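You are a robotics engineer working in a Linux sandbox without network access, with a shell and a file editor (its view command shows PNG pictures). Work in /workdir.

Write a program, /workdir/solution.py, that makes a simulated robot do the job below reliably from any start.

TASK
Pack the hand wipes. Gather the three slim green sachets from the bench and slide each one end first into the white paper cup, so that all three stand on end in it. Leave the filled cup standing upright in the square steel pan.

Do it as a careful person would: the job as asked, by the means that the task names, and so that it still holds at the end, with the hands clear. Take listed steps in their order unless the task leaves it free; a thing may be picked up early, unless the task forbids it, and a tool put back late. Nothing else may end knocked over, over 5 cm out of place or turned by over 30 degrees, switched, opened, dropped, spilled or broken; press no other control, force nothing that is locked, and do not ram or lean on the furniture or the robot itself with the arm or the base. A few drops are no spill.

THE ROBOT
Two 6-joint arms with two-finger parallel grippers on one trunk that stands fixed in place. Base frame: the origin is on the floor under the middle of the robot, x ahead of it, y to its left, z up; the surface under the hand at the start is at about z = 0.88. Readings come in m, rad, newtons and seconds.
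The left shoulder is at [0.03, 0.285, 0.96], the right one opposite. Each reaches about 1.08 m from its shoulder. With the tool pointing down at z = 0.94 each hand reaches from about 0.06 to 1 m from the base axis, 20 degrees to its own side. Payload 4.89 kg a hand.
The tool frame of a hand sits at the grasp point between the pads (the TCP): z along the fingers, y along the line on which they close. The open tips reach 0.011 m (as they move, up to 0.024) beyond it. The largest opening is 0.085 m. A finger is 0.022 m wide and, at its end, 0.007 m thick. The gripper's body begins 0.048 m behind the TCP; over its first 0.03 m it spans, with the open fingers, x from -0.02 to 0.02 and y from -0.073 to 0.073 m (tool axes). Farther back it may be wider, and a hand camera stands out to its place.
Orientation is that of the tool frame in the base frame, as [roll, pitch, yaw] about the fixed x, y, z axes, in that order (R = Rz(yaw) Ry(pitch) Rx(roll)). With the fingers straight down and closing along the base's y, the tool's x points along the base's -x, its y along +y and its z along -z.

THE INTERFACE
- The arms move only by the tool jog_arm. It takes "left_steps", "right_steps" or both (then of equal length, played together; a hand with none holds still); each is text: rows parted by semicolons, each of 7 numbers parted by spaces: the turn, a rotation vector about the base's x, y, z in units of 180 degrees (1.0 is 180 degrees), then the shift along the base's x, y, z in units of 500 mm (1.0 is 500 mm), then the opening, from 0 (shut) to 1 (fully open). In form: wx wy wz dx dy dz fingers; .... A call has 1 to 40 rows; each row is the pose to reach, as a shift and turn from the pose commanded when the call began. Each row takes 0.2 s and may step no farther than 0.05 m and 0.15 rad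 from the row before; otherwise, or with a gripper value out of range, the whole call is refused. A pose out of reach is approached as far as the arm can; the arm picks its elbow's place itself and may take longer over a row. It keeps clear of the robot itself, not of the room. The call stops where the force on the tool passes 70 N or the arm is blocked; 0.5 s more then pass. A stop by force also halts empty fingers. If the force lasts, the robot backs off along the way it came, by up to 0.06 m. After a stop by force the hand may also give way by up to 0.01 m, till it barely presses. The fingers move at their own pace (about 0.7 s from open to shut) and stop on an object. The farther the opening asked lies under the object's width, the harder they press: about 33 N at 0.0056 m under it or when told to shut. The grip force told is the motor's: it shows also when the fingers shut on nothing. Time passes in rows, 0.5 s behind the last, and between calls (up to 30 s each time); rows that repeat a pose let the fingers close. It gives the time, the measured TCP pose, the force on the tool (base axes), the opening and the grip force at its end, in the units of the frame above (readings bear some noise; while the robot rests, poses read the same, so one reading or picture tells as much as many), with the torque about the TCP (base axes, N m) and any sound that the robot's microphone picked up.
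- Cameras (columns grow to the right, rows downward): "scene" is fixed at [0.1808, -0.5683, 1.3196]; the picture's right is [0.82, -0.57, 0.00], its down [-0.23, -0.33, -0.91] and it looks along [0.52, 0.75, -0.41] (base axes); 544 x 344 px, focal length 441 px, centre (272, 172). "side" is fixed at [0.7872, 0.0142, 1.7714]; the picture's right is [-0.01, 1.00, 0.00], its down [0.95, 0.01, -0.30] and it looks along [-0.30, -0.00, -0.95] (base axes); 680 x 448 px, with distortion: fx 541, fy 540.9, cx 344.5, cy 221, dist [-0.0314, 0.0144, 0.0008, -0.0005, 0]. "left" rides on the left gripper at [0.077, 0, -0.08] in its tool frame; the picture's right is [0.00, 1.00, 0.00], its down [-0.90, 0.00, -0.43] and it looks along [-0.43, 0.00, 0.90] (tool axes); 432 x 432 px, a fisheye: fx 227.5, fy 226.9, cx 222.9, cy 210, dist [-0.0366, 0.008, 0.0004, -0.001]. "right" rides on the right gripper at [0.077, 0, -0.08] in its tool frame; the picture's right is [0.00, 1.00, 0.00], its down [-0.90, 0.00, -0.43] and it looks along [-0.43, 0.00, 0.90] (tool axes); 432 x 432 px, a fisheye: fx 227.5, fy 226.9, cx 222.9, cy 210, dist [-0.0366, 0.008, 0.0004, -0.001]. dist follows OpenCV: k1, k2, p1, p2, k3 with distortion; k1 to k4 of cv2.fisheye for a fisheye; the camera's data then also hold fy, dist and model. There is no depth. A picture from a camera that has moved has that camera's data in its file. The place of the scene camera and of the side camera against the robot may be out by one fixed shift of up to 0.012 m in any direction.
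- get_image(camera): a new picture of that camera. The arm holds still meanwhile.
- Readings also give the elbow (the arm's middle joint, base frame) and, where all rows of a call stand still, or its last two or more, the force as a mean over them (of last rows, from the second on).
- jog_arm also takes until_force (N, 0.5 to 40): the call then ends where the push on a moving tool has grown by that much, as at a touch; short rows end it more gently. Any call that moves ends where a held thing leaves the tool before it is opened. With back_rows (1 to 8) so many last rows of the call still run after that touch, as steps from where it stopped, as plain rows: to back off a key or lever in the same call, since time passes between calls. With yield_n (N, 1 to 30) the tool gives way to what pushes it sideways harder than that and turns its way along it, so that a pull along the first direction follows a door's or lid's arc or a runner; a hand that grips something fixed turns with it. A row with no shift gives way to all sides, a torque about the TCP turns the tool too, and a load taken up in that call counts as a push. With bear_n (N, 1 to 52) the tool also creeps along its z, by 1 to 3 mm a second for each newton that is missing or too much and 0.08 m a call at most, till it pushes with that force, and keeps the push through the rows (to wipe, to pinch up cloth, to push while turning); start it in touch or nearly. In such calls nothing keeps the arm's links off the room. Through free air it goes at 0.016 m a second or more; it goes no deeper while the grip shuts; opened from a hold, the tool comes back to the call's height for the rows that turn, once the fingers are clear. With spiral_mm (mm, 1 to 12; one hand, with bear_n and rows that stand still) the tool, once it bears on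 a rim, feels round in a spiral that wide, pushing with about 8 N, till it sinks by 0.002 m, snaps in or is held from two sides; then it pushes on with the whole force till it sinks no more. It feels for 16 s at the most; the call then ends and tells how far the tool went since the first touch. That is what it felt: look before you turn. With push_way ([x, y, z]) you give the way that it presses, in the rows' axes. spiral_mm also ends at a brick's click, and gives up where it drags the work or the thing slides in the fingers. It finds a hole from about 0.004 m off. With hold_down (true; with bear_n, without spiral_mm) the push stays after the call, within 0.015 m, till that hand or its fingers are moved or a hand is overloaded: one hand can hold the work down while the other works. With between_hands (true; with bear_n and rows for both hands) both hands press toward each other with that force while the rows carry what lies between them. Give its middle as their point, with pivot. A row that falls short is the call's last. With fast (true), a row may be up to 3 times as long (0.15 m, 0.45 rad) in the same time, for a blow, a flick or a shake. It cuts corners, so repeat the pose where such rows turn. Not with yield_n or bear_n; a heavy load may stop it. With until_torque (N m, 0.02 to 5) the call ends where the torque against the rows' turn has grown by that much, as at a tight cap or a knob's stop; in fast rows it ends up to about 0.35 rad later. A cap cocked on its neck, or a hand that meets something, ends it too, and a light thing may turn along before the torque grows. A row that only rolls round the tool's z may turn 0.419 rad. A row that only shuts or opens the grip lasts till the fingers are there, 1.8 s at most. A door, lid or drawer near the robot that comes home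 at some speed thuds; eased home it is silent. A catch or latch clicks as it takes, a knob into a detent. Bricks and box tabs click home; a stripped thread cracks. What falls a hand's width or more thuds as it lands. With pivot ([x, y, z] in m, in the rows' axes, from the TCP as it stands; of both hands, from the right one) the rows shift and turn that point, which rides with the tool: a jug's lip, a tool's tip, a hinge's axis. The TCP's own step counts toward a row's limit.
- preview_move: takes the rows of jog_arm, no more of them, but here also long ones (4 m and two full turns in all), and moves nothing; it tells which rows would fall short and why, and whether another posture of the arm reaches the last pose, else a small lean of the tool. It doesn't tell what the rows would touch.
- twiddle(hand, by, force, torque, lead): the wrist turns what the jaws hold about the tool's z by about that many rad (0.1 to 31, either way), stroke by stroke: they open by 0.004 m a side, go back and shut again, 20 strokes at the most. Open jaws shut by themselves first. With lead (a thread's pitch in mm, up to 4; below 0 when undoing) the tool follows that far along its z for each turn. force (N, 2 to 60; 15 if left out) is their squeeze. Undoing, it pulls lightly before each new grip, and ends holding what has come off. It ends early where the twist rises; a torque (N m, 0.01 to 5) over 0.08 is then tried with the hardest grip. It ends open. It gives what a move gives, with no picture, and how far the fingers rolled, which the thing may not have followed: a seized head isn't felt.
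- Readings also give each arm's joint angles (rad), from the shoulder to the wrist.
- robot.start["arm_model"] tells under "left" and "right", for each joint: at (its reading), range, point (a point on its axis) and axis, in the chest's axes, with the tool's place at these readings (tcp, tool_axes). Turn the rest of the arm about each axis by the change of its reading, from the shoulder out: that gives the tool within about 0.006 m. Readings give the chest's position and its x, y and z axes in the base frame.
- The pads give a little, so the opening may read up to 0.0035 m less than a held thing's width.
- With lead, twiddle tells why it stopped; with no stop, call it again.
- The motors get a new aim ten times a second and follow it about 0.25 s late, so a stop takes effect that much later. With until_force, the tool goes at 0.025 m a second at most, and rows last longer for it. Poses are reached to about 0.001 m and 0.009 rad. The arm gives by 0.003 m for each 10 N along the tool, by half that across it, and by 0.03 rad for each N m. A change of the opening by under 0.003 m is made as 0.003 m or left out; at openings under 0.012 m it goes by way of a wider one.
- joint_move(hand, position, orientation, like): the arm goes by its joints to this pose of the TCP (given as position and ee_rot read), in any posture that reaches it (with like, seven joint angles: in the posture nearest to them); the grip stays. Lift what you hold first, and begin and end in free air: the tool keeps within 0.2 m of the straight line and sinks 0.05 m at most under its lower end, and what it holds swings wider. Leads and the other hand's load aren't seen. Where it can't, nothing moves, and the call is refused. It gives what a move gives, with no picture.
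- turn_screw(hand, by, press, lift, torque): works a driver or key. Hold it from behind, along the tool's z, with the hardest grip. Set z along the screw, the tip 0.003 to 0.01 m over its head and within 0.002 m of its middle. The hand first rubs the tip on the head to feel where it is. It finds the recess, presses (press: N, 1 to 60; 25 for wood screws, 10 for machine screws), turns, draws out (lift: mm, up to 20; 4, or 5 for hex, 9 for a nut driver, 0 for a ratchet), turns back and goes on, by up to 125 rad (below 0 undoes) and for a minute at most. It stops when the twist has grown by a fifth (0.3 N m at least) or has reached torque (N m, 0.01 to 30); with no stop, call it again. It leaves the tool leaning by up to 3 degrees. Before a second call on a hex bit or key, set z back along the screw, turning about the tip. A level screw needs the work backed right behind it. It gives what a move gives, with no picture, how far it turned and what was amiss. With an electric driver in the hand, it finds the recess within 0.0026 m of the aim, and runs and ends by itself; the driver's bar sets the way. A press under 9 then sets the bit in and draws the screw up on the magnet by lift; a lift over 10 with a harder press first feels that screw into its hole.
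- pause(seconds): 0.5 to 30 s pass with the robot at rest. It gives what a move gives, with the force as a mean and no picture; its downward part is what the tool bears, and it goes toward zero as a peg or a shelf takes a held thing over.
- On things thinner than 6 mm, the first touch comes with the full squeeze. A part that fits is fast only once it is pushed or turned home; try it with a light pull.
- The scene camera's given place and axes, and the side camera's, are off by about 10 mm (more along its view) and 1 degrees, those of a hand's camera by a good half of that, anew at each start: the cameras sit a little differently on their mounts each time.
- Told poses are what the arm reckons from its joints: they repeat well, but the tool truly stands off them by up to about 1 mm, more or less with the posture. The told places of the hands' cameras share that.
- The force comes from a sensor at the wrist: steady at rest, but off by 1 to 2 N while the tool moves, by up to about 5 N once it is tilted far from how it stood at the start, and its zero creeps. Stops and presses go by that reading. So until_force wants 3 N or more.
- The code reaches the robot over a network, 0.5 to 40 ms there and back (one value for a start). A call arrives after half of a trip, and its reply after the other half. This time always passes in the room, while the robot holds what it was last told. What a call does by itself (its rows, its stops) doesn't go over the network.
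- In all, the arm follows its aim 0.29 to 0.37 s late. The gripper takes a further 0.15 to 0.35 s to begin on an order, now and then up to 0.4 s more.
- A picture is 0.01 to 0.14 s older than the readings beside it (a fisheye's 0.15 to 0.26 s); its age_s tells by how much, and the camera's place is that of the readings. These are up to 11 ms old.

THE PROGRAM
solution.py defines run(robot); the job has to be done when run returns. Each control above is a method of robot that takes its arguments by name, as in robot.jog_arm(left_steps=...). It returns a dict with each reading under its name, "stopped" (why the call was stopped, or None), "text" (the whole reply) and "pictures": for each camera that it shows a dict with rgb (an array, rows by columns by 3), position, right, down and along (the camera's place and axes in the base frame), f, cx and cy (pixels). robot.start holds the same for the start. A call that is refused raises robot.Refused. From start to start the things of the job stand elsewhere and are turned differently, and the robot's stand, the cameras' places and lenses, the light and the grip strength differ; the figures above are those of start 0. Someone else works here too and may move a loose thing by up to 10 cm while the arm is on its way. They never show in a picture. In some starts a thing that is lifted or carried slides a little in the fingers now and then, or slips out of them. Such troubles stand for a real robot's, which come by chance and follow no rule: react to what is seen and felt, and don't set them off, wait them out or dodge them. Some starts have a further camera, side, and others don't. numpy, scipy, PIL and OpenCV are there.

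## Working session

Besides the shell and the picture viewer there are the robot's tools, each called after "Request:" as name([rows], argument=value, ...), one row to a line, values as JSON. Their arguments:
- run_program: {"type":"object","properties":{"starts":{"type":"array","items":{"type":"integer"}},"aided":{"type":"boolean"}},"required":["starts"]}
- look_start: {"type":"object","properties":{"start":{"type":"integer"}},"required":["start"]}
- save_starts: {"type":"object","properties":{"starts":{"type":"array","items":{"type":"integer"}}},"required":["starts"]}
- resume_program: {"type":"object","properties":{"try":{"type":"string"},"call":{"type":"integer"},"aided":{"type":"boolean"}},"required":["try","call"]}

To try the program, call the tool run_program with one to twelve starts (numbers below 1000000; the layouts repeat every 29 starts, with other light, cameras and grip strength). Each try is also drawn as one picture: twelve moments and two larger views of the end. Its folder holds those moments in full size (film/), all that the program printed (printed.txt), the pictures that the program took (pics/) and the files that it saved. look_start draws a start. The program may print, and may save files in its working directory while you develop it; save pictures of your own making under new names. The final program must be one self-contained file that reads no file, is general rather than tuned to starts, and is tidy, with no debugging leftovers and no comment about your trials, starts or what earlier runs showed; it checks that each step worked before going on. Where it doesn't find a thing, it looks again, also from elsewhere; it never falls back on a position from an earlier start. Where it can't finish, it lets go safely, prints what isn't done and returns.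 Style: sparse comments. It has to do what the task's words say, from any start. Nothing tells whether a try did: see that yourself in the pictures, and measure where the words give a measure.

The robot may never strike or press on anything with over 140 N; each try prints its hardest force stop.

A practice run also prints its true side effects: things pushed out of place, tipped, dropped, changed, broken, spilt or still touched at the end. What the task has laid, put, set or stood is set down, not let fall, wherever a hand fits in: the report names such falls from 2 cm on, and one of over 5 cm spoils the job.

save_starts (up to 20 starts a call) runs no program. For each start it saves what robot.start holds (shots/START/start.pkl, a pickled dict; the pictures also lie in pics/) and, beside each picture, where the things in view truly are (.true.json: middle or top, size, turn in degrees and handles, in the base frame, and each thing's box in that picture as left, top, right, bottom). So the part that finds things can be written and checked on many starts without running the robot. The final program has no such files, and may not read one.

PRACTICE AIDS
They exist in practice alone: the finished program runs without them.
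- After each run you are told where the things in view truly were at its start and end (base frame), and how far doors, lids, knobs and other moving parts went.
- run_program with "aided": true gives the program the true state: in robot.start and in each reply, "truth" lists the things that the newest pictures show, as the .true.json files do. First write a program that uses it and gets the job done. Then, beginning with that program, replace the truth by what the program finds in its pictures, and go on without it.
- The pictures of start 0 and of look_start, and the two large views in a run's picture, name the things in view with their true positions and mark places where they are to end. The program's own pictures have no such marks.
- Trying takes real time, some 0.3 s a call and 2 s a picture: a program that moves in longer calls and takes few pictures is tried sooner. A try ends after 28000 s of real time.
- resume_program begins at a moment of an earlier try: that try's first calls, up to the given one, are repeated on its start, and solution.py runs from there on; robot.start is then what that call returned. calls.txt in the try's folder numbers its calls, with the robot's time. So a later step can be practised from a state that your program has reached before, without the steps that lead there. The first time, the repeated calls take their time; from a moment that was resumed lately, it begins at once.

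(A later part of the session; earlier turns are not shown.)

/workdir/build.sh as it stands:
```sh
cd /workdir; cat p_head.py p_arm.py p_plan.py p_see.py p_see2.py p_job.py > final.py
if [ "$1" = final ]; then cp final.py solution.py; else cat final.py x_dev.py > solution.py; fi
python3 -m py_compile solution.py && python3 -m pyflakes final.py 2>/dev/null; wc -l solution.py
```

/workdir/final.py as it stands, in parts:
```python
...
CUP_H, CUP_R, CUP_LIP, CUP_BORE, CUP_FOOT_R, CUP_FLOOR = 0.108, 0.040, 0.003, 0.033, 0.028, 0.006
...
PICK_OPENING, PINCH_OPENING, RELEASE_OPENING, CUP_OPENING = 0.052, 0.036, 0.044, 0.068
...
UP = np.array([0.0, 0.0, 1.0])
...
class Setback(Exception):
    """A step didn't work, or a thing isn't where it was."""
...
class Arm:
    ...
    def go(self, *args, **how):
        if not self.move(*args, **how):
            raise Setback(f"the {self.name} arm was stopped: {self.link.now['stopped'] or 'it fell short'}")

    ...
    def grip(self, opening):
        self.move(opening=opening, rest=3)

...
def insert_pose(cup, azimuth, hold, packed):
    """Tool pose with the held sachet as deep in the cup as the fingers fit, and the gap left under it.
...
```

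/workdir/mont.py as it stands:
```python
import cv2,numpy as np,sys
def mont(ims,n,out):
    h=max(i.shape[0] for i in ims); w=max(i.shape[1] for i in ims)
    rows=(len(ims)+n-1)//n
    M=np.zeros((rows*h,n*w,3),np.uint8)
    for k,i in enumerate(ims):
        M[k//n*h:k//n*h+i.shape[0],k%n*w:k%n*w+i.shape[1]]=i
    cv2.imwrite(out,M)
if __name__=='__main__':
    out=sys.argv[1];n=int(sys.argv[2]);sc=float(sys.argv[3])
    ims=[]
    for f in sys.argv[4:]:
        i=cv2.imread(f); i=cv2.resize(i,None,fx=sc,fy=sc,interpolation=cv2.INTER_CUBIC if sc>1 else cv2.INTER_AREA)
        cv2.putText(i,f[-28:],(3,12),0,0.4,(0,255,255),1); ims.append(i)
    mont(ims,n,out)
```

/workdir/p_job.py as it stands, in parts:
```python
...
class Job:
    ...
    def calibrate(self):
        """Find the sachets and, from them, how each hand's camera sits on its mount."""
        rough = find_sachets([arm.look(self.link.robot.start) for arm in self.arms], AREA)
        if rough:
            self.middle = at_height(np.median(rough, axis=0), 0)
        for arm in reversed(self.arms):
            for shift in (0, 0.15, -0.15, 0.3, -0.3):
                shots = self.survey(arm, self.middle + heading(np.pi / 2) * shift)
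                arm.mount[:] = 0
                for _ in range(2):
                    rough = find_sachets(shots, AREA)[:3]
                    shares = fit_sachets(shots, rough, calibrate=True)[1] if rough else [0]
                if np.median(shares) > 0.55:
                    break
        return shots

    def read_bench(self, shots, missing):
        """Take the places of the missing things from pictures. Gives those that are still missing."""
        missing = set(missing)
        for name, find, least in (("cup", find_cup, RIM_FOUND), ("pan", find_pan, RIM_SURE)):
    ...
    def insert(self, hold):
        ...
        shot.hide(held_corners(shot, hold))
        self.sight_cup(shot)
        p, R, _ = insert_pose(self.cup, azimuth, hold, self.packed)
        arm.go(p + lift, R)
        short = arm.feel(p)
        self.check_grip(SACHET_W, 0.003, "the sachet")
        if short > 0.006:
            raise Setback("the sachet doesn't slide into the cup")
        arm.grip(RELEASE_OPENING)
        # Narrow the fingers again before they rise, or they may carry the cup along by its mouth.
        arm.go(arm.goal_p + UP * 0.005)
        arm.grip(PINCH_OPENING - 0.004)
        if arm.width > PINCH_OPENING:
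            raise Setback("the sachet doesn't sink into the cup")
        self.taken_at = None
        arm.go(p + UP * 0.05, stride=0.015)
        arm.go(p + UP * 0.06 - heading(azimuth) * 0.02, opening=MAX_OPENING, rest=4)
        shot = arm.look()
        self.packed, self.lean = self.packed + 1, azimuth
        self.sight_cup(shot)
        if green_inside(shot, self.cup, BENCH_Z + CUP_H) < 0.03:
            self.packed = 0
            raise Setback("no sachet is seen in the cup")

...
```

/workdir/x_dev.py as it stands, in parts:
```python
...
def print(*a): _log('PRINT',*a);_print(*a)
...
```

View /workdir/v/a.png

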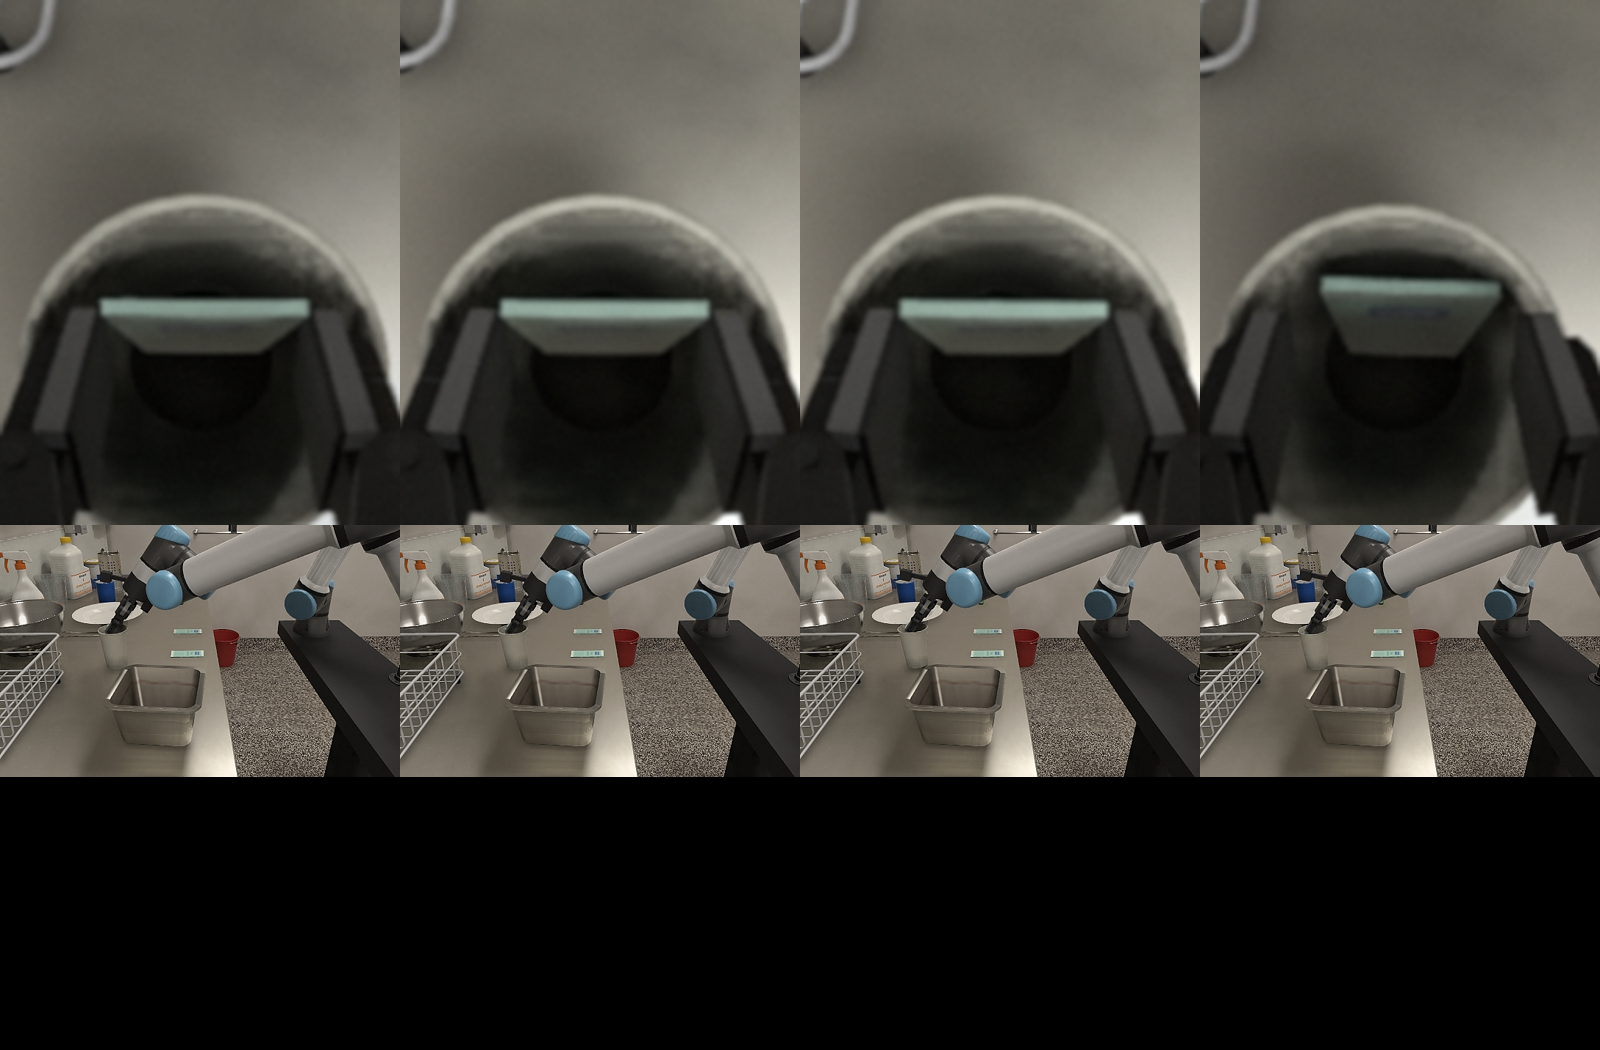

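```bash
cd /workdir && cat > exp2.py <<'EOF'

def run(robot):
    def show(tag,r): print(tag,r['t'],r['left_position'],r['left_gripper_width'],r['left_finger_force'],r['left_ft_force'],r['stopped'])
    def jog(dz,o,n=4): return robot.jog_arm(left_steps='; '.join([f'0 0 0 0 0 {dz/0.5} {o/0.085}']*n))
    def truth():
        r=robot.get_image(camera='left')
        print([(t['name'],t.get('middle')) for t in r['truth'] if 'paper' in t['name'] or 'sachet' in t['name']])
    truth()
    show('up',jog(DZ,0.036)); truth()
    show('rel',jog(0,0.044)); truth()
    show('up',jog(0.005,0.044)); truth()
    show('narrow',jog(0.0,0.036)); truth()
    show('up',jog(0.04,0.036)); truth()
EOF
(cat p_head.py p_arm.py exp2.py; echo DZ=0.003) > solution.py; python3 - <<'EOF'
import json,glob
f=sorted(glob.glob('/workdir/shots/*/pics/*.true.json'))[0]
print(open(f).read()[:600])
EOF
```

```text
{"time_s": 0.0, "things": [{"name": "wipe sachet", "centre": [0.581, -0.22, 0.882], "size": [0.041, 0.004, 0.098], "yaw": -90.0, "tilt": 90, "foot_top_z": [0.88, 0.884], "box": [35, 168, 59, 211]}, {"name": "wipes cup", "top": [0.746, -0.078, 0.886], "size": [0.039, 0.039], "yaw": 63.0}, {"name": "wipe sachet", "centre": [0.581, -0.04, 0.882], "size": [0.041, 0.004, 0.098], "yaw": -90.0, "tilt": 90, "foot_top_z": [0.88, 0.884], "box": [94, 161, 125, 211]}, {"name": "wipe sachet", "centre": [0.581, -0.13, 0.882], "size": [0.041, 0.004, 0.098], "yaw": -90.0, "tilt": 90, "foot_top_z": [0.88, 0.88
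```

Request:
resume_program(try="010_start121", call=45, aided=true)

```text
start 121: the program ran to its end; ended at 100 s after 11 calls; force stops 0; side effects: none; picture: runs/012_start121/film.png
truly, at the start (base frame, m): wipe sachet middle [0.581, -0.22, 0.882], turned -90.0 degrees; wipes cup top [0.779, 0.022, 0.886], turned -46.0 degrees; wipe sachet middle [0.581, -0.04, 0.882], turned -90.0 degrees; wipe sachet middle [0.581, -0.13, 0.882], turned -90.0 degrees; paper cup middle [0.779, 0.022, 0.934], turned -46.0 degrees; steel pan top [0.632, 0.296, 0.884], turned 174.0 degrees; steel food pan middle [0.632, 0.296, 0.93], turned 174.0 degrees; dinner plate middle [0.895, -0.38, 0.892], turned -90.0 degrees; supplies cabinet drawer middle [0.737, -0.315, 0.744], slid to 0.0 (shut 0.0, open 0.475); fork middle [0.942, -0.188, 0.883], turned -88.0 degrees; fork middle [0.95, -0.222, 0.883], turned -93.0 degrees; mug middle [0.82, -0.6, 0.927], turned -130.0 degrees
truly, at the end (base frame, m): wipe sachet middle [0.581, -0.22, 0.882], turned -90.0 degrees; wipes cup top [0.779, 0.021, 0.886], turned -46.0 degrees; wipe sachet middle [0.581, -0.04, 0.882], turned -90.0 degrees; wipe sachet middle [0.794, 0.021, 0.935], turned 89.0 degrees; paper cup middle [0.779, 0.021, 0.934], turned -46.0 degrees; steel pan top [0.632, 0.296, 0.884], turned 174.0 degrees; fork middle [0.942, -0.188, 0.883], turned -88.0 degrees; steel food pan middle [0.632, 0.296, 0.93], turned 174.0 degrees; steel mixing bowl middle [1.08, -0.09, 0.942], turned -90.0 degrees; fork middle [0.95, -0.222, 0.883], turned -93.0 degrees; top utensil cabinet drawer middle [0.738, 0.215, 0.749], slid to 0.0 (shut 0.0, open 0.475); dish brush middle [0.615, -0.67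, 0.9], turned -90.0 degrees; dish rack middle [1.05, 0.29, 0.943], turned -90.0 degrees; dinner plate middle [0.895, -0.38, 0.892], turned -90.0 degrees
truly, parts that move: supplies cabinet drawer slides from 0 (shut) to 475 (open) mm: 0 at the start, 0 to 0 on the way, 0 at the end; top utensil cabinet drawer slides from 0 (shut) to 475 (open) mm: 0 at the start, 0 to 0 on the way, 0 at the end; second utensil cabinet drawer slides from 0 (shut) to 475 (open) mm: 0 at the start, 0 to 0 on the way, 0 at the end
[('wipe sachet', None), ('wipe sachet', None), ('wipe sachet', None), ('paper cup', None)]
up 93.4 [0.773, 0.0203, 1.0052] 0.041 18.5 [0.2, -1.4, 0.1] None
[('wipe sachet', None), ('wipe sachet', None), ('wipe sachet', None), ('paper cup', None)]
rel 95.2 [0.773, 0.0203, 1.0052] 0.0441 0.1 [0.2, -1.8, 0.3] None
[('wipe sachet', None), ('wipe sachet', None), ('wipe sachet', None), ('paper cup', None)]
up 96.7 [0.7731, 0.0204, 1.0105] 0.0441 0.1 [0.0, -1.4, -0.2] None
[('wipe sachet', None), ('wipe sachet', None), ('wipe sachet', None), ('paper cup', None)]
narrow 98.5 [0.7731, 0.0203, 1.0106] 0.0359 0.1 [0.5, -1.6, -0.2] None
[('wipe sachet', None), ('wipe sachet', None), ('wipe sachet', None), ('paper cup', None)]
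up 99.9 [0.7733, 0.0203, 1.0498] 0.0359 0.0 [0.3, -1.7, -0.5] None
[('wipe sachet', None), ('wipe sachet', None), ('wipe sachet', None), ('paper cup', None)]
```

```bash
cd /workdir && sed -i "s/t.get('middle')) for t in r\['truth'\] if 'paper' in t\['name'\] or 'sachet' in t\['name'\]/t['centre'],t.get('tilt')) for t in r['truth'] if 'paper' in t['name'] or ('sachet' in t['name'] and t['centre'][2]>0.9)/" exp2.py && (cat p_head.py p_arm.py exp2.py; echo DZ=0.008) > solution.py
```

```text
(no output)
```

Request:
resume_program(try="010_start121", call=45, aided=true)

```text
start 121: the program ran to its end; ended at 100 s after 11 calls; force stops 0; side effects: none; picture: runs/013_start121/film.png
truly, at the start (base frame, m): wipe sachet middle [0.581, -0.22, 0.882], turned -90.0 degrees; wipes cup top [0.779, 0.022, 0.886], turned -46.0 degrees; wipe sachet middle [0.581, -0.04, 0.882], turned -90.0 degrees; wipe sachet middle [0.581, -0.13, 0.882], turned -90.0 degrees; paper cup middle [0.779, 0.022, 0.934], turned -46.0 degrees; steel pan top [0.632, 0.296, 0.884], turned 174.0 degrees; steel food pan middle [0.632, 0.296, 0.93], turned 174.0 degrees; dinner plate middle [0.895, -0.38, 0.892], turned -90.0 degrees; supplies cabinet drawer middle [0.737, -0.315, 0.744], slid to 0.0 (shut 0.0, open 0.475); fork middle [0.942, -0.188, 0.883], turned -88.0 degrees; fork middle [0.95, -0.222, 0.883], turned -93.0 degrees; mug middle [0.82, -0.6, 0.927], turned -130.0 degrees
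truly, at the end (base frame, m): wipe sachet middle [0.581, -0.22, 0.882], turned -90.0 degrees; wipes cup top [0.779, 0.021, 0.886], turned -46.0 degrees; wipe sachet middle [0.581, -0.04, 0.882], turned -90.0 degrees; wipe sachet middle [0.794, 0.021, 0.935], turned 89.0 degrees; paper cup middle [0.779, 0.021, 0.934], turned -46.0 degrees; steel pan top [0.632, 0.296, 0.884], turned 174.0 degrees; fork middle [0.942, -0.188, 0.883], turned -88.0 degrees; steel food pan middle [0.632, 0.296, 0.93], turned 174.0 degrees; steel mixing bowl middle [1.08, -0.09, 0.942], turned -90.0 degrees; fork middle [0.95, -0.222, 0.883], turned -93.0 degrees; top utensil cabinet drawer middle [0.738, 0.215, 0.749], slid to 0.0 (shut 0.0, open 0.475); dish brush middle [0.615, -0.67, 0.9], turned -90.0 degrees; dish rack middle [1.05, 0.29, 0.943], turned -90.0 degrees
truly, parts that move: supplies cabinet drawer slides from 0 (shut) to 475 (open) mm: 0 at the start, 0 to 0 on the way, 0 at the end; top utensil cabinet drawer slides from 0 (shut) to 475 (open) mm: 0 at the start, 0 to 0 on the way, 0 at the end; second utensil cabinet drawer slides from 0 (shut) to 475 (open) mm: 0 at the start, 0 to 0 on the way, 0 at the end
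[('wipe sachet', [0.789, 0.021, 0.947], 6), ('paper cup', [0.779, 0.021, 0.934], 0)]
up 93.4 [0.773, 0.0203, 1.0097] 0.041 18.5 [0.3, -1.6, 0.0] None
[('wipe sachet', [0.789, 0.021, 0.955], 6), ('paper cup', [0.779, 0.021, 0.934], 0)]
rel 95.2 [0.773, 0.0203, 1.0097] 0.0441 0.1 [0.4, -1.9, 0.1] None
[('wipe sachet', [0.794, 0.021, 0.935], 11), ('paper cup', [0.779, 0.021, 0.934], 0)]
up 96.7 [0.7731, 0.0204, 1.0149] 0.0441 0.1 [0.0, -1.3, -0.2] None
[('wipe sachet', [0.794, 0.021, 0.935], 11), ('paper cup', [0.779, 0.021, 0.934], 0)]
narrow 98.5 [0.7731, 0.0204, 1.0149] 0.0359 0.1 [0.6, -1.4, -0.1] None
[('wipe sachet', [0.794, 0.021, 0.935], 11), ('paper cup', [0.779, 0.021, 0.934], 0)]
up 99.9 [0.7733, 0.0203, 1.0546] 0.0359 0.0 [0.4, -1.9, -0.4] None
[('wipe sachet', [0.794, 0.021, 0.935], 11), ('paper cup', [0.779, 0.021, 0.934], 0)]
```

```bash
cd /workdir && sh build.sh && cat > t14.py <<'EOF'
import final as F, numpy as np
for bore in (0.033,0.0325,0.032,0.0315):
    F.CUP_BORE=bore
    print(bore,[[round(1000*F.insert_pose(np.zeros(3),0,(np.radians(p),0.007,-0.001),k)[2],1) for k in range(3)] for p in (32,38,44.4,48.7,51)])
EOF
python3 t14.py; grep -h "CUP_BORE" p_*.py
```

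```text
1093 solution.py
0.033 [[np.float64(20.3), np.float64(20.9), np.float64(21.7)], [np.float64(18.9), np.float64(18.2), np.float64(19.2)], [np.float64(16.0), np.float64(16.9), np.float64(16.4)], [np.float64(14.0), np.float64(15.0), np.float64(16.2)], [np.float64(13.0), np.float64(14.0), np.float64(15.3)]]
0.0325 [[np.float64(21.5), np.float64(22.1), np.float64(21.7)], [np.float64(20.2), np.float64(19.6), np.float64(20.7)], [np.float64(17.5), np.float64(18.4), np.float64(18.0)], [np.float64(15.6), np.float64(16.7), np.float64(17.9)], [np.float64(14.6), np.float64(15.7), np.float64(17.0)]]
0.032 [[np.float64(22.7), np.float64(23.4), np.float64(23.1)], [np.float64(21.6), np.float64(21.1), np.float64(22.1)], [np.float64(19.0), np.float64(20.0), np.float64(21.3)], [np.float64(17.2), np.float64(18.3), np.float64(19.6)], [np.float64(17.9), np.float64(17.4), np.float64(18.7)]]
0.0315 [[np.float64(23.9), np.float64(24.6), np.float64(24.4)], [np.float64(22.9), np.float64(22.5), np.float64(23.6)], [np.float64(20.5), np.float64(21.6), np.float64(22.9)], [np.float64(20.4), np.float64(20.0), np.float64(21.3)], [np.float64(19.5), np.float64(20.8), np.float64(20.5)]]
CUP_H, CUP_R, CUP_LIP, CUP_BORE, CUP_FOOT_R, CUP_FLOOR = 0.108, 0.040, 0.003, 0.033, 0.028, 0.006
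    wide = np.linalg.norm(fingers[:, :2] - cup[:2], axis=1) > CUP_BORE - 0.0015
    disc = np.vstack([ring(cup, r, rim_z, int(2500 * r)) for r in np.arange(0.002, CUP_BORE, 0.002)])
```

```bash
cd /workdir && python3 - <<'EOF'
import re
s=open('p_job.py').read()
old=s[s.index("        arm.grip(RELEASE_OPENING)\n"):s.index("        self.taken_at = None\n        arm.go(p + UP * 0.05, stride=0.015)")]
new='''        for _ in range(2):
            arm.grip(RELEASE_OPENING)
            arm.go(arm.goal_p + UP * 0.004)
            # Narrow the fingers again before they leave, or they may carry the cup along by its mouth.
            arm.grip(PINCH_OPENING)
            if arm.width < PINCH_OPENING + 0.002:
                break
        else:
            raise Setback("the sachet doesn't sink into the cup")
'''
s=s.replace(old,new)
open('p_job.py','w').write(s)
s=open('p_plan.py').read()
s=s.replace("> CUP_BORE - 0.0015","> CUP_BORE - 0.0025")
open('p_plan.py','w').write(s)
EOF
sh build.sh
```

```text
1096 solution.py
```

Request:
run_program(starts=[133,134,135,136,137,138,139,140,141,142,143,144])

```text
start 133: the program ran to its end; ended at 268 s after 133 calls; force stops 0; side effects: none; picture: runs/014_start133/film.png
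truly, at the start (base frame, m): wipe sachet middle [0.581, -0.17, 0.882], turned -90.0 degrees; wipes cup top [0.744, -0.088, 0.886], turned 89.0 degrees; wipe sachet middle [0.581, 0.01, 0.882], turned -90.0 degrees; wipe sachet middle [0.581, -0.08, 0.882], turned -90.0 degrees; paper cup middle [0.744, -0.088, 0.934], turned 89.0 degrees; steel pan top [0.707, 0.175, 0.884], turned 112.0 degrees; steel food pan middle [0.707, 0.175, 0.93], turned 112.0 degrees
truly, at the end (base frame, m): wipe sachet middle [0.722, 0.178, 0.939], turned 98.0 degrees; wipes cup top [0.707, 0.176, 0.89], turned 98.0 degrees; wipe sachet middle [0.713, 0.179, 0.938], turned 98.0 degrees; wipe sachet middle [0.718, 0.18, 0.939], turned 98.0 degrees; paper cup middle [0.707, 0.176, 0.938], turned 98.0 degrees; steel pan top [0.707, 0.175, 0.884], turned 112.0 degrees; steel food pan middle [0.707, 0.175, 0.93], turned 112.0 degrees; dish brush middle [0.615, -0.62, 0.9], turned -90.0 degrees; top utensil cabinet drawer middle [0.738, 0.265, 0.749], slid to 0.0 (shut 0.0, open 0.475)
truly, parts that move: supplies cabinet drawer slides from 0 (shut) to 475 (open) mm: 0 at the start, 0 to 0 on the way, 0 at the end; top utensil cabinet drawer slides from 0 (shut) to 475 (open) mm: 0 at the start, 0 to 0 on the way, 0 at the end; second utensil cabinet drawer slides from 0 (shut) to 475 (open) mm: 0 at the start, 0 to 0 on the way, 0 at the end

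start 134: the program ran to its end; ended at 272 s after 134 calls; force stops 0; side effects: none; picture: runs/014_start134/film.png
truly, at the start (base frame, m): wipe sachet middle [0.631, -0.12, 0.882], turned -90.0 degrees; wipes cup top [0.935, 0.074, 0.886], turned 146.0 degrees; wipe sachet middle [0.631, 0.06, 0.882], turned -90.0 degrees; wipe sachet middle [0.631, -0.03, 0.882], turned -90.0 degrees; paper cup middle [0.935, 0.074, 0.934], turned 146.0 degrees; steel pan top [0.619, 0.355, 0.884], turned 140.0 degrees; steel food pan middle [0.619, 0.355, 0.93], turned 140.0 degrees; top utensil cabinet drawer middle [0.788, 0.315, 0.749], slid to 0.0 (shut 0.0, open 0.475); dish brush middle [0.665, -0.57, 0.9], turned -90.0 degrees; supplies cabinet drawer middle [0.787, -0.215, 0.744], slid to 0.0 (shut 0.0, open 0.475); dinner plate middle [0.945, -0.28, 0.892], turned -90.0 degrees; mug middle [0.87, -0.5, 0.927], turned -130.0 degrees
truly, at the end (base frame, m): wipe sachet middle [0.621, 0.353, 0.938], turned 108.0 degrees; wipes cup top [0.619, 0.353, 0.89], turned 157.0 degrees; wipe sachet middle [0.626, 0.354, 0.938], turned 108.0 degrees; wipe sachet middle [0.633, 0.357, 0.938], turned 108.0 degrees; paper cup middle [0.619, 0.353, 0.938], turned 157.0 degrees; steel pan top [0.619, 0.355, 0.884], turned 140.0 degrees; steel food pan middle [0.619, 0.355, 0.93], turned 140.0 degrees; dish brush middle [0.665, -0.57, 0.9], turned -90.0 degrees
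truly, parts that move: top utensil cabinet drawer slides from 0 (shut) to 475 (open) mm: 0 at the start, 0 to 0 on the way, 0 at the end; supplies cabinet drawer slides from 0 (shut) to 475 (open) mm: 0 at the start, 0 to 0 on the way, 0 at the end; spray bottle trigger turns from 0 (shut) to 20 (open) degrees: -0 at the start, -0 to -0 on the way, -0 at the end; second utensil cabinet drawer slides from 0 (shut) to 475 (open) mm: 0 at the start, 0 to 0 on the way, 0 at the end

start 135: the program ran to its end; ended at 264 s after 134 calls; force stops 0; side effects: none; picture: runs/014_start135/film.png
truly, at the start (base frame, m): wipe sachet middle [0.631, -0.22, 0.882], turned -90.0 degrees; wipes cup top [0.913, -0.08, 0.886], turned 59.0 degrees; wipe sachet middle [0.631, -0.04, 0.882], turned -90.0 degrees; wipe sachet middle [0.631, -0.13, 0.882], turned -90.0 degrees; paper cup middle [0.913, -0.08, 0.934], turned 59.0 degrees; steel pan top [0.716, 0.161, 0.884], turned -79.0 degrees; steel food pan middle [0.716, 0.161, 0.93], turned -79.0 degrees; top utensil cabinet drawer middle [0.788, 0.215, 0.749], slid to 0.0 (shut 0.0, open 0.475); supplies cabinet drawer middle [0.787, -0.315, 0.744], slid to 0.0 (shut 0.0, open 0.475)
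truly, at the end (base frame, m): wipe sachet middle [0.724, 0.154, 0.938], turned 48.0 degrees; wipes cup top [0.716, 0.161, 0.89], turned 59.0 degrees; wipe sachet middle [0.719, 0.155, 0.938], turned 48.0 degrees; wipe sachet middle [0.727, 0.151, 0.938], turned 48.0 degrees; paper cup middle [0.716, 0.161, 0.938], turned 59.0 degrees; steel pan top [0.716, 0.161, 0.884], turned -79.0 degrees; steel food pan middle [0.716, 0.161, 0.93], turned -79.0 degrees; top utensil cabinet drawer middle [0.788, 0.215, 0.749], slid to 0.0 (shut 0.0, open 0.475)
truly, parts that move: top utensil cabinet drawer slides from 0 (shut) to 475 (open) mm: 0 at the start, 0 to 0 on the way, 0 at the end; supplies cabinet drawer slides from 0 (shut) to 475 (open) mm: 0 at the start, 0 to 0 on the way, 0 at the end; spray bottle trigger turns from 0 (shut) to 20 (open) degrees: -0 at the start, -0 to -0 on the way, -0 at the end; second utensil cabinet drawer slides from 0 (shut) to 475 (open) mm: 0 at the start, 0 to 0 on the way, 0 at the end

start 136: the program ran to its end; ended at 256 s after 132 calls; force stops 0; side effects: none; picture: runs/014_start136/film.png
truly, at the start (base frame, m): wipe sachet middle [0.631, -0.17, 0.882], turned -90.0 degrees; wipes cup top [0.846, 0.062, 0.886], turned -21.0 degrees; wipe sachet middle [0.631, 0.01, 0.882], turned -90.0 degrees; wipe sachet middle [0.631, -0.08, 0.882], turned -90.0 degrees; paper cup middle [0.846, 0.062, 0.934], turned -21.0 degrees; steel pan top [0.693, 0.385, 0.884], turned -154.0 degrees; steel food pan middle [0.693, 0.385, 0.93], turned -154.0 degrees
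truly, at the end (base frame, m): wipe sachet middle [0.703, 0.389, 0.939], turned 102.0 degrees; wipes cup top [0.694, 0.386, 0.89], turned -21.0 degrees; wipe sachet middle [0.699, 0.388, 0.939], turned 102.0 degrees; wipe sachet middle [0.707, 0.389, 0.939], turned 102.0 degrees; paper cup middle [0.694, 0.386, 0.938], turned -21.0 degrees; steel pan top [0.693, 0.385, 0.884], turned -154.0 degrees; steel food pan middle [0.693, 0.385, 0.93], turned -154.0 degrees; dish brush middle [0.665, -0.62, 0.9], turned -90.0 degrees
truly, parts that move: supplies cabinet drawer slides from 0 (shut) to 475 (open) mm: 0 at the start, 0 to 0 on the way, 0 at the end; top utensil cabinet drawer slides from 0 (shut) to 475 (open) mm: 0 at the start, 0 to 0 on the way, 0 at the end; second utensil cabinet drawer slides from 0 (shut) to 475 (open) mm: 0 at the start, 0 to 0 on the way, 0 at the end

start 137: the program ran to its end; ended at 261 s after 132 calls; force stops 0; side effects: none; picture: runs/014_start137/film.png
truly, at the start (base frame, m): wipe sachet middle [0.631, -0.17, 0.882], turned -90.0 degrees; wipes cup top [0.839, 0.115, 0.886], turned -9.0 degrees; wipe sachet middle [0.631, 0.01, 0.882], turned -90.0 degrees; wipe sachet middle [0.631, -0.08, 0.882], turned -90.0 degrees; paper cup middle [0.839, 0.115, 0.934], turned -9.0 degrees; steel pan top [0.623, 0.163, 0.884], turned 32.0 degrees; steel food pan middle [0.623, 0.163, 0.93], turned 32.0 degrees
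truly, at the end (base frame, m): wipe sachet middle [0.637, 0.164, 0.938], turned 99.0 degrees; wipes cup top [0.623, 0.162, 0.89], turned -10.0 degrees; wipe sachet middle [0.629, 0.163, 0.938], turned 99.0 degrees; wipe sachet middle [0.633, 0.162, 0.938], turned 99.0 degrees; paper cup middle [0.623, 0.162, 0.938], turned -10.0 degrees; steel pan top [0.623, 0.163, 0.884], turned 32.0 degrees; steel food pan middle [0.623, 0.163, 0.93], turned 32.0 degrees; dish brush middle [0.665, -0.62, 0.9], turned -90.0 degrees
truly, parts that move: supplies cabinet drawer slides from 0 (shut) to 475 (open) mm: 0 at the start, 0 to 0 on the way, 0 at the end; top utensil cabinet drawer slides from 0 (shut) to 475 (open) mm: 0 at the start, 0 to 0 on the way, 0 at the end; second utensil cabinet drawer slides from 0 (shut) to 475 (open) mm: 0 at the start, 0 to 0 on the way, 0 at the end

start 138: the program ran to its end; ended at 255 s after 133 calls; force stops 0; side effects: none; picture: runs/014_start138/film.png
truly, at the start (base frame, m): wipe sachet middle [0.631, -0.17, 0.882], turned -90.0 degrees; wipes cup top [0.801, 0.124, 0.886], turned 65.0 degrees; wipe sachet middle [0.631, 0.01, 0.882], turned -90.0 degrees; wipe sachet middle [0.631, -0.08, 0.882], turned -90.0 degrees; paper cup middle [0.801, 0.124, 0.934], turned 65.0 degrees; steel pan top [0.735, 0.272, 0.884], turned 8.0 degrees; steel food pan middle [0.735, 0.272, 0.93], turned 8.0 degrees
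truly, at the end (base frame, m): wipe sachet middle [0.745, 0.273, 0.939], turned 100.0 degrees; wipes cup top [0.736, 0.271, 0.89], turned 65.0 degrees; wipe sachet middle [0.75, 0.271, 0.939], turned 100.0 degrees; wipe sachet middle [0.741, 0.272, 0.939], turned 100.0 degrees; paper cup middle [0.736, 0.271, 0.938], turned 65.0 degrees; steel pan top [0.735, 0.272, 0.884], turned 8.0 degrees; steel food pan middle [0.735, 0.272, 0.93], turned 8.0 degrees; dish brush middle [0.665, -0.62, 0.9], turned -90.0 degrees; top utensil cabinet drawer middle [0.788, 0.265, 0.749], slid to 0.0 (shut 0.0, open 0.475)
truly, parts that move: supplies cabinet drawer slides from 0 (shut) to 475 (open) mm: 0 at the start, 0 to 0 on the way, 0 at the end; top utensil cabinet drawer slides from 0 (shut) to 475 (open) mm: 0 at the start, 0 to 0 on the way, 0 at the end; second utensil cabinet drawer slides from 0 (shut) to 475 (open) mm: 0 at the start, 0 to 0 on the way, 0 at the end

start 139: the program ran to its end; ended at 267 s after 133 calls; force stops 0; side effects: none; picture: runs/014_start139/film.png
truly, at the start (base frame, m): wipe sachet middle [0.631, -0.22, 0.882], turned -90.0 degrees; wipes cup top [0.793, -0.041, 0.886], turned 54.0 degrees; wipe sachet middle [0.631, -0.04, 0.882], turned -90.0 degrees; wipe sachet middle [0.631, -0.13, 0.882], turned -90.0 degrees; paper cup middle [0.793, -0.041, 0.934], turned 54.0 degrees; steel pan top [0.612, 0.245, 0.884], turned 167.0 degrees; steel food pan middle [0.612, 0.245, 0.93], turned 167.0 degrees; top utensil cabinet drawer middle [0.788, 0.215, 0.749], slid to 0.0 (shut 0.0, open 0.475)
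truly, at the end (base frame, m): wipe sachet middle [0.616, 0.251, 0.938], turned 123.0 degrees; wipes cup top [0.612, 0.246, 0.89], turned 85.0 degrees; wipe sachet middle [0.62, 0.253, 0.938], turned 123.0 degrees; wipe sachet middle [0.624, 0.254, 0.938], turned 123.0 degrees; paper cup middle [0.612, 0.246, 0.938], turned 85.0 degrees; steel pan top [0.612, 0.245, 0.884], turned 167.0 degrees; steel food pan middle [0.612, 0.245, 0.93], turned 167.0 degrees; dish brush middle [0.665, -0.67, 0.9], turned -90.0 degrees
truly, parts that move: top utensil cabinet drawer slides from 0 (shut) to 475 (open) mm: 0 at the start, 0 to 0 on the way, 0 at the end; supplies cabinet drawer slides from 0 (shut) to 475 (open) mm: 0 at the start, 0 to 0 on the way, 0 at the end; second utensil cabinet drawer slides from 0 (shut) to 475 (open) mm: 0 at the start, 0 to 0 on the way, 0 at the end

start 140: the program ran to its end; ended at 276 s after 134 calls; force stops 0; side effects: none; picture: runs/014_start140/film.png
truly, at the start (base frame, m): wipe sachet middle [0.631, -0.22, 0.882], turned -90.0 degrees; wipes cup top [0.805, -0.123, 0.886], turned -143.0 degrees; wipe sachet middle [0.631, -0.04, 0.882], turned -90.0 degrees; wipe sachet middle [0.631, -0.13, 0.882], turned -90.0 degrees; paper cup middle [0.805, -0.123, 0.934], turned -143.0 degrees; steel pan top [0.767, 0.306, 0.884], turned -115.0 degrees; steel food pan middle [0.767, 0.306, 0.93], turned -115.0 degrees
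truly, at the end (base frame, m): wipe sachet middle [0.777, 0.313, 0.939], turned 117.0 degrees; wipes cup top [0.767, 0.308, 0.89], turned -114.0 degrees; wipe sachet middle [0.771, 0.312, 0.938], turned 117.0 degrees; wipe sachet middle [0.781, 0.314, 0.939], turned 117.0 degrees; paper cup middle [0.767, 0.308, 0.938], turned -114.0 degrees; steel pan top [0.767, 0.306, 0.884], turned -115.0 degrees; steel food pan middle [0.767, 0.306, 0.93], turned -115.0 degrees; top utensil cabinet drawer middle [0.788, 0.215, 0.749], slid to 0.0 (shut 0.0, open 0.475); dish brush middle [0.665, -0.67, 0.9], turned -90.0 degrees
truly, parts that move: supplies cabinet drawer slides from 0 (shut) to 475 (open) mm: 0 at the start, 0 to 0 on the way, 0 at the end; top utensil cabinet drawer slides from 0 (shut) to 475 (open) mm: 0 at the start, 0 to 0 on the way, 0 at the end; second utensil cabinet drawer slides from 0 (shut) to 475 (open) mm: 0 at the start, 0 to 0 on the way, 0 at the end

start 141: the program ran to its end; ended at 270 s after 134 calls; force stops 0; side effects: none; picture: runs/014_start141/film.png
truly, at the start (base frame, m): wipe sachet middle [0.631, -0.17, 0.882], turned -90.0 degrees; wipes cup top [0.844, 0.152, 0.886], turned -10.0 degrees; wipe sachet middle [0.631, 0.01, 0.882], turned -90.0 degrees; wipe sachet middle [0.631, -0.08, 0.882], turned -90.0 degrees; paper cup middle [0.844, 0.152, 0.934], turned -10.0 degrees; steel pan top [0.628, 0.146, 0.884], turned -57.0 degrees; steel food pan middle [0.628, 0.146, 0.93], turned -57.0 degrees
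truly, at the end (base frame, m): wipe sachet middle [0.639, 0.146, 0.938], turned 90.0 degrees; wipes cup top [0.628, 0.146, 0.89], turned -19.0 degrees; wipe sachet middle [0.635, 0.145, 0.938], turned 90.0 degrees; wipe sachet middle [0.643, 0.146, 0.938], turned 90.0 degrees; paper cup middle [0.628, 0.146, 0.938], turned -19.0 degrees; steel pan top [0.628, 0.146, 0.884], turned -57.0 degrees; steel food pan middle [0.628, 0.146, 0.93], turned -57.0 degrees; dish brush middle [0.665, -0.62, 0.9], turned -90.0 degrees
truly, parts that move: supplies cabinet drawer slides from 0 (shut) to 475 (open) mm: 0 at the start, 0 to 0 on the way, 0 at the end; top utensil cabinet drawer slides from 0 (shut) to 475 (open) mm: 0 at the start, 0 to 0 on the way, 0 at the end; second utensil cabinet drawer slides from 0 (shut) to 475 (open) mm: 0 at the start, 0 to 0 on the way, 0 at the end

start 142: the program ran to its end; ended at 252 s after 133 calls; force stops 0; side effects: none; picture: runs/014_start142/film.png
truly, at the start (base frame, m): wipe sachet middle [0.631, -0.22, 0.882], turned -90.0 degrees; wipes cup top [0.821, 0.149, 0.886], turned -143.0 degrees; wipe sachet middle [0.631, -0.04, 0.882], turned -90.0 degrees; wipe sachet middle [0.631, -0.13, 0.882], turned -90.0 degrees; paper cup middle [0.821, 0.149, 0.934], turned -143.0 degrees; steel pan top [0.733, 0.323, 0.884], turned 94.0 degrees; steel food pan middle [0.733, 0.323, 0.93], turned 94.0 degrees
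truly, at the end (base frame, m): wipe sachet middle [0.748, 0.323, 0.939], turned 99.0 degrees; wipes cup top [0.734, 0.323, 0.89], turned -143.0 degrees; wipe sachet middle [0.739, 0.324, 0.939], turned 99.0 degrees; wipe sachet middle [0.744, 0.322, 0.939], turned 99.0 degrees; paper cup middle [0.734, 0.323, 0.938], turned -143.0 degrees; steel pan top [0.733, 0.323, 0.884], turned 93.0 degrees; steel food pan middle [0.733, 0.323, 0.93], turned 93.0 degrees; side plate middle [0.915, 0.619, 0.909], turned -39.0 degrees; dish brush middle [0.665, -0.67, 0.9], turned -90.0 degrees; side plate middle [0.915, 0.62, 0.902], turned -56.0 degrees; side plate middle [0.915, 0.619, 0.896], turned -73.0 degrees; side plate middle [0.915, 0.62, 0.89], turned -90.0 degrees; top utensil cabinet drawer middle [0.788, 0.215, 0.749], slid to 0.0 (shut 0.0, open 0.475)
truly, parts that move: supplies cabinet drawer slides from 0 (shut) to 475 (open) mm: 0 at the start, 0 to 0 on the way, 0 at the end; top utensil cabinet drawer slides from 0 (shut) to 475 (open) mm: 0 at the start, 0 to 0 on the way, 0 at the end; second utensil cabinet drawer slides from 0 (shut) to 475 (open) mm: 0 at the start, 0 to 0 on the way, 0 at the end

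start 143: the program ran to its end; ended at 272 s after 134 calls; force stops 0; side effects: none; picture: runs/014_start143/film.png
truly, at the start (base frame, m): wipe sachet middle [0.631, -0.17, 0.882], turned -90.0 degrees; wipes cup top [0.839, 0.092, 0.886], turned 127.0 degrees; wipe sachet middle [0.631, 0.01, 0.882], turned -90.0 degrees; wipe sachet middle [0.631, -0.08, 0.882], turned -90.0 degrees; paper cup middle [0.839, 0.092, 0.934], turned 127.0 degrees; steel pan top [0.741, 0.299, 0.884], turned -15.0 degrees; steel food pan middle [0.741, 0.299, 0.93], turned -15.0 degrees; top utensil cabinet drawer middle [0.788, 0.265, 0.749], slid to 0.0 (shut 0.0, open 0.475)
truly, at the end (base frame, m): wipe sachet middle [0.753, 0.308, 0.939], turned 130.0 degrees; wipes cup top [0.741, 0.298, 0.89], turned 157.0 degrees; wipe sachet middle [0.746, 0.303, 0.939], turned 130.0 degrees; wipe sachet middle [0.75, 0.305, 0.939], turned 130.0 degrees; paper cup middle [0.741, 0.298, 0.938], turned 157.0 degrees; steel pan top [0.741, 0.299, 0.884], turned -15.0 degrees; steel food pan middle [0.741, 0.299, 0.93], turned -15.0 degrees; top utensil cabinet drawer middle [0.788, 0.265, 0.749], slid to 0.0 (shut 0.0, open 0.475); dish brush middle [0.665, -0.62, 0.9], turned -90.0 degrees
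truly, parts that move: top utensil cabinet drawer slides from 0 (shut) to 475 (open) mm: 0 at the start, 0 to 0 on the way, 0 at the end; supplies cabinet drawer slides from 0 (shut) to 475 (open) mm: 0 at the start, 0 to 0 on the way, 0 at the end; second utensil cabinet drawer slides from 0 (shut) to 475 (open) mm: 0 at the start, 0 to 0 on the way, 0 at the end

start 144: the program ran to its end; ended at 150 s after 67 calls; force stops 0; side effects: none; picture: runs/014_start144/film.png
truly, at the start (base frame, m): wipe sachet middle [0.681, -0.17, 0.882], turned -90.0 degrees; wipes cup top [0.902, -0.059, 0.886], turned -100.0 degrees; wipe sachet middle [0.681, 0.01, 0.882], turned -90.0 degrees; wipe sachet middle [0.681, -0.08, 0.882], turned -90.0 degrees; paper cup middle [0.902, -0.059, 0.934], turned -100.0 degrees; steel pan top [0.7, 0.41, 0.884], turned 34.0 degrees; steel food pan middle [0.7, 0.41, 0.93], turned 34.0 degrees
truly, at the end (base frame, m): wipe sachet middle [0.681, -0.17, 0.882], turned -90.0 degrees; wipes cup top [0.902, -0.059, 0.886], turned -100.0 degrees; wipe sachet middle [0.681, 0.01, 0.882], turned -90.0 degrees; wipe sachet middle [0.681, -0.08, 0.882], turned -90.0 degrees; paper cup middle [0.902, -0.059, 0.934], turned -100.0 degrees; steel pan top [0.7, 0.41, 0.884], turned 34.0 degrees; mug middle [0.92, -0.55, 0.927], turned -130.0 degrees; dinner plate middle [0.995, -0.33, 0.892], turned -90.0 degrees; mug middle [1.06, -0.57, 0.927], turned -70.0 degrees; measuring jug middle [1.24, -0.45, 0.952], turned -110.0 degrees; spray bottle trigger middle [1.292, -0.242, 1.105], turned to -0.0 degrees (shut 0.0, open 20.0); lid middle [1.24, -0.67, 1.14], turned -105.0 degrees; spray bottle middle [1.26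, -0.26, 1.015], turned -150.0 degrees; fork middle [1.05, -0.172, 0.883], turned -93.0 degrees; tumbler middle [0.91, -0.7, 0.926], turned -90.0 degrees; fork middle [1.042, -0.138, 0.883], turned -88.0 degrees
truly, parts that move: supplies cabinet drawer slides from 0 (shut) to 475 (open) mm: 0 at the start, 0 to 0 on the way, 0 at the end; spray bottle trigger turns from 0 (shut) to 20 (open) degrees: -0 at the start, -0 to -0 on the way, -0 at the end
Stopped: no pan is seen standing on the bench.
Not done: only 0 of the 3 sachets were put in the cup.
Not done: the filled cup wasn't seen standing in the pan.
```

```bash
cd /workdir; python3 summ.py 014; grep -E "fit_rim \('pan|PRINT|look" runs/014_start144/log.txt | cut -c1-120 | awk '{printf "%s | ", $0} END {print ""}' | sed 's/look [0-9]* survey //g' | cut -c1-3000; cat showrec.py; python3 showrec.py runs/014_start144 3 8 9 10 11 12 13
```

```text
133 17 cal 0.83,0.93,0.82 cup 0.56/0.17 pan 0.62/0.33 1v sach 1.00 cup 0.62 pan [0.57, 0.63] pitch 44 43 44 cost 0.0l 0.0l 0.0l 0.16l green 0.24 0.28 0.3 0.27
134 18 cal 0.84,0.9,0.83 cup 0.44/0.21 pan 0.74/0.38 1v sach 1.00 cup 0.66 pan [0.63, 0.67] pitch 44 57 47 cost 0.06l 0.05l 0.05l 0.39l green 0.19 0.23 0.28 0.27
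135 19 cal 0.89,0.75,0.82 cup 0.46/0.21 pan 0.59/0.33 1v sach 1.00 cup 0.57 pan [0.6, 0.63] pitch 51 48 43 cost 0.27l 0.37l 0.62l 0.71r green 0.19 0.22 0.28 0.23
136 20 cal 0.89,0.71,0.84 cup 0.52/0.26 pan 0.58/0.33 1v sach 1.00 cup 0.64 pan [0.63, 0.58] pitch 44 44 45 cost 0.05l 0.05l 0.05l 0.16l green 0.21 0.25 0.30 0.29
137 21 cal 0.8,0.89,0.61 cup 0.47/0.15 pan 0.64/0.37 1v sach 1.00 cup 0.60 pan [0.59, 0.61] pitch 45 48 46 cost 0.06l 0.06l 0.26l 0.18l green 0.25 0.28 0.31 0.31
138 22 cal 0.77,0.76,0.88 cup 0.56/0.18 pan 0.62/0.36 1v sach 1.00 cup 0.61 pan [0.64, 0.65] pitch 43 44 44 cost 0.06l 0.06l 0.05l 0.22l green 0.21 0.24 0.29 0.31
139 23 cal 0.69,0.7,0.69 cup 0.52/0.21 pan 0.61/0.36 1v sach 1.00 cup 0.61 pan [0.69, 0.69] pitch 43 43 44 cost 0.0l 0.0l 0.0l 0.21l green 0.24 0.27 0.29 0.24
140 24 cal 0.85,0.76,0.77 cup 0.56/0.24 pan 0.69/0.37 1v sach 1.00 cup 0.65 pan [0.61, 0.68] pitch 44 44 45 cost 0.0l 0.0l 0.0l 0.26l green 0.23 0.26 0.29 0.25
141 25 cal 0.9,0.75,0.52 cup 0.55/0.16 pan 0.67/0.33 1v sach 1.00 cup 0.58 pan [0.54, 0.65] pitch 44 48 43 cost 0.09l 0.08l 0.44l 0.1l green 0.24 0.25 0.29 0.27
142 26 cal 0.75,0.87,0.75 cup 0.46/0.21 pan 0.63/0.38 1v sach 1.00 cup 0.57 pan [0.54, 0.56] pitch 44 43 44 cost 0.08l 0.08l 0.07l 0.16l green 0.24 0.27 0.30 0.24
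143 27 cal 0.8,0.86,0.83 cup 0.52/0.21 pan 0.69/0.37 1v sach 1.00 cup 0.59 pan [0.64, 0.68] pitch 44 44 43 cost 0.05l 0.05l 0.05l 0.2l green 0.25 0.27 0.30 0.23
144 ? min() iterable argument is empty
   0.0 look 0 calibrate left |    0.0 look 1 calibrate right |    7.6 right |   10.8 right |   13.5 right |   19.7 right |   22.7 right |   25.2 right |   35.8 left |   39.0 left |   41.7 left |   47.9 left |   50.8 left |   53.4 left |   53.4 fit_rim ('pan', array([0.6994, 0.4106, 0.5863]), 0.49, 6) |   53.4 fit_rim ('pan', array([1.0912, 0.2228, 1.5588]), 0.31, 6) |   53.4 fit_rim ('pan', array([1.0924, 0.247 , 1.5588]), 0.26, 6) |   63.6 left |   66.8 left |   69.6 left |   75.7 left |   78.7 left |   81.2 left |   81.2 fit_rim ('pan', array([0.6994, 0.4106, 0.5863]), 0.49, 6) |   81.2 fit_rim ('pan', array([1.086, 0.219, 0.024]), 0.3, 6) |   81.2 fit_rim ('pan', array([0.6862, 0.4022, 0.5803]), 0.3, 6) |   92.7 right |   95.8 right |   98.6 right |  104.7 right |  107.7 right |  110.2 right |  110.2 fit_rim ('pan', array([0.7252, 0.2202, 1.7982]), 0.18, 6) |  110.2 fit_rim ('pan', array([1.131 , 0.2446, 0.    ]), 0.27, 6) |  110.2 fit_rim ('pan', array([0.7266, 0.2018, 0.4102]), 0.18, 6) |  122.8 left |  128.2 left |  128.2 fit_rim ('pan', array([1.0932, 0.2358, 1.5468]), 0.44, 2) |  128.2 fit_rim ('pan', array([1.0532, 0.2036, 1.5708]), 0.38, 2) |  128.2 fit_rim ('pan', array([1.0918, 0.205 , 1.5588]), 0.42, 2) |  141.1 right |  146.4 right |  150.0 right |  150.0 fit_rim ('pan', array([ 1.1468, -0.012 ,  1.6902]), 0.13, 3) |  150.0 fit_rim ('pan', array([ 0.5824,  0.0668, -0.012 ]), 0.15, 3) |  150.0 fit_rim ('pan', array([ 1.1382, -0.0268,  1.6488]), 0.14, 3) |  150.0 PRINT Stopped: no pan is seen standing on the bench. |  150.0 PRINT Not done: only 0 of the 3 sachets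 were put in the cup. |  150.0 PRINT Not done: the filled cup wasn't seen standing in the pan. | 
import pickle,sys,cv2
from mont import mont
R=pickle.load(open(sys.argv[1]+'/rec.pkl','rb'))
tags=sys.argv[3].split(',');sc=float(sys.argv[4]) if len(sys.argv)>4 else 1
ims=[]
for i,r in enumerate(R):
    if r['arm'] and (r['tag'] in tags or str(i) in tags):
        im=r['pictures'][r['arm']]['rgb'][...,::-1].copy();im=cv2.resize(im,None,fx=sc,fy=sc,interpolation=cv2.INTER_CUBIC if sc>1 else cv2.INTER_AREA);cv2.putText(im,f"{i} {r['tag']}",(3,12),0,0.45,(0,255,255),1);ims.append(im)
mont(ims,int(sys.argv[2]),'v/a.png')
```

View /workdir/v/a.png

```text
read_image /workdir/v/a.png failed: ret.returncode=1, ret.stderr=b'convert: the picture is 11664x3888 pixels; each side may be at most 4096\n'
```

```bash
cd /workdir && python3 showrec.py runs/014_start144 3 8,9,10,11,12,13
```

```text
(no output)
```

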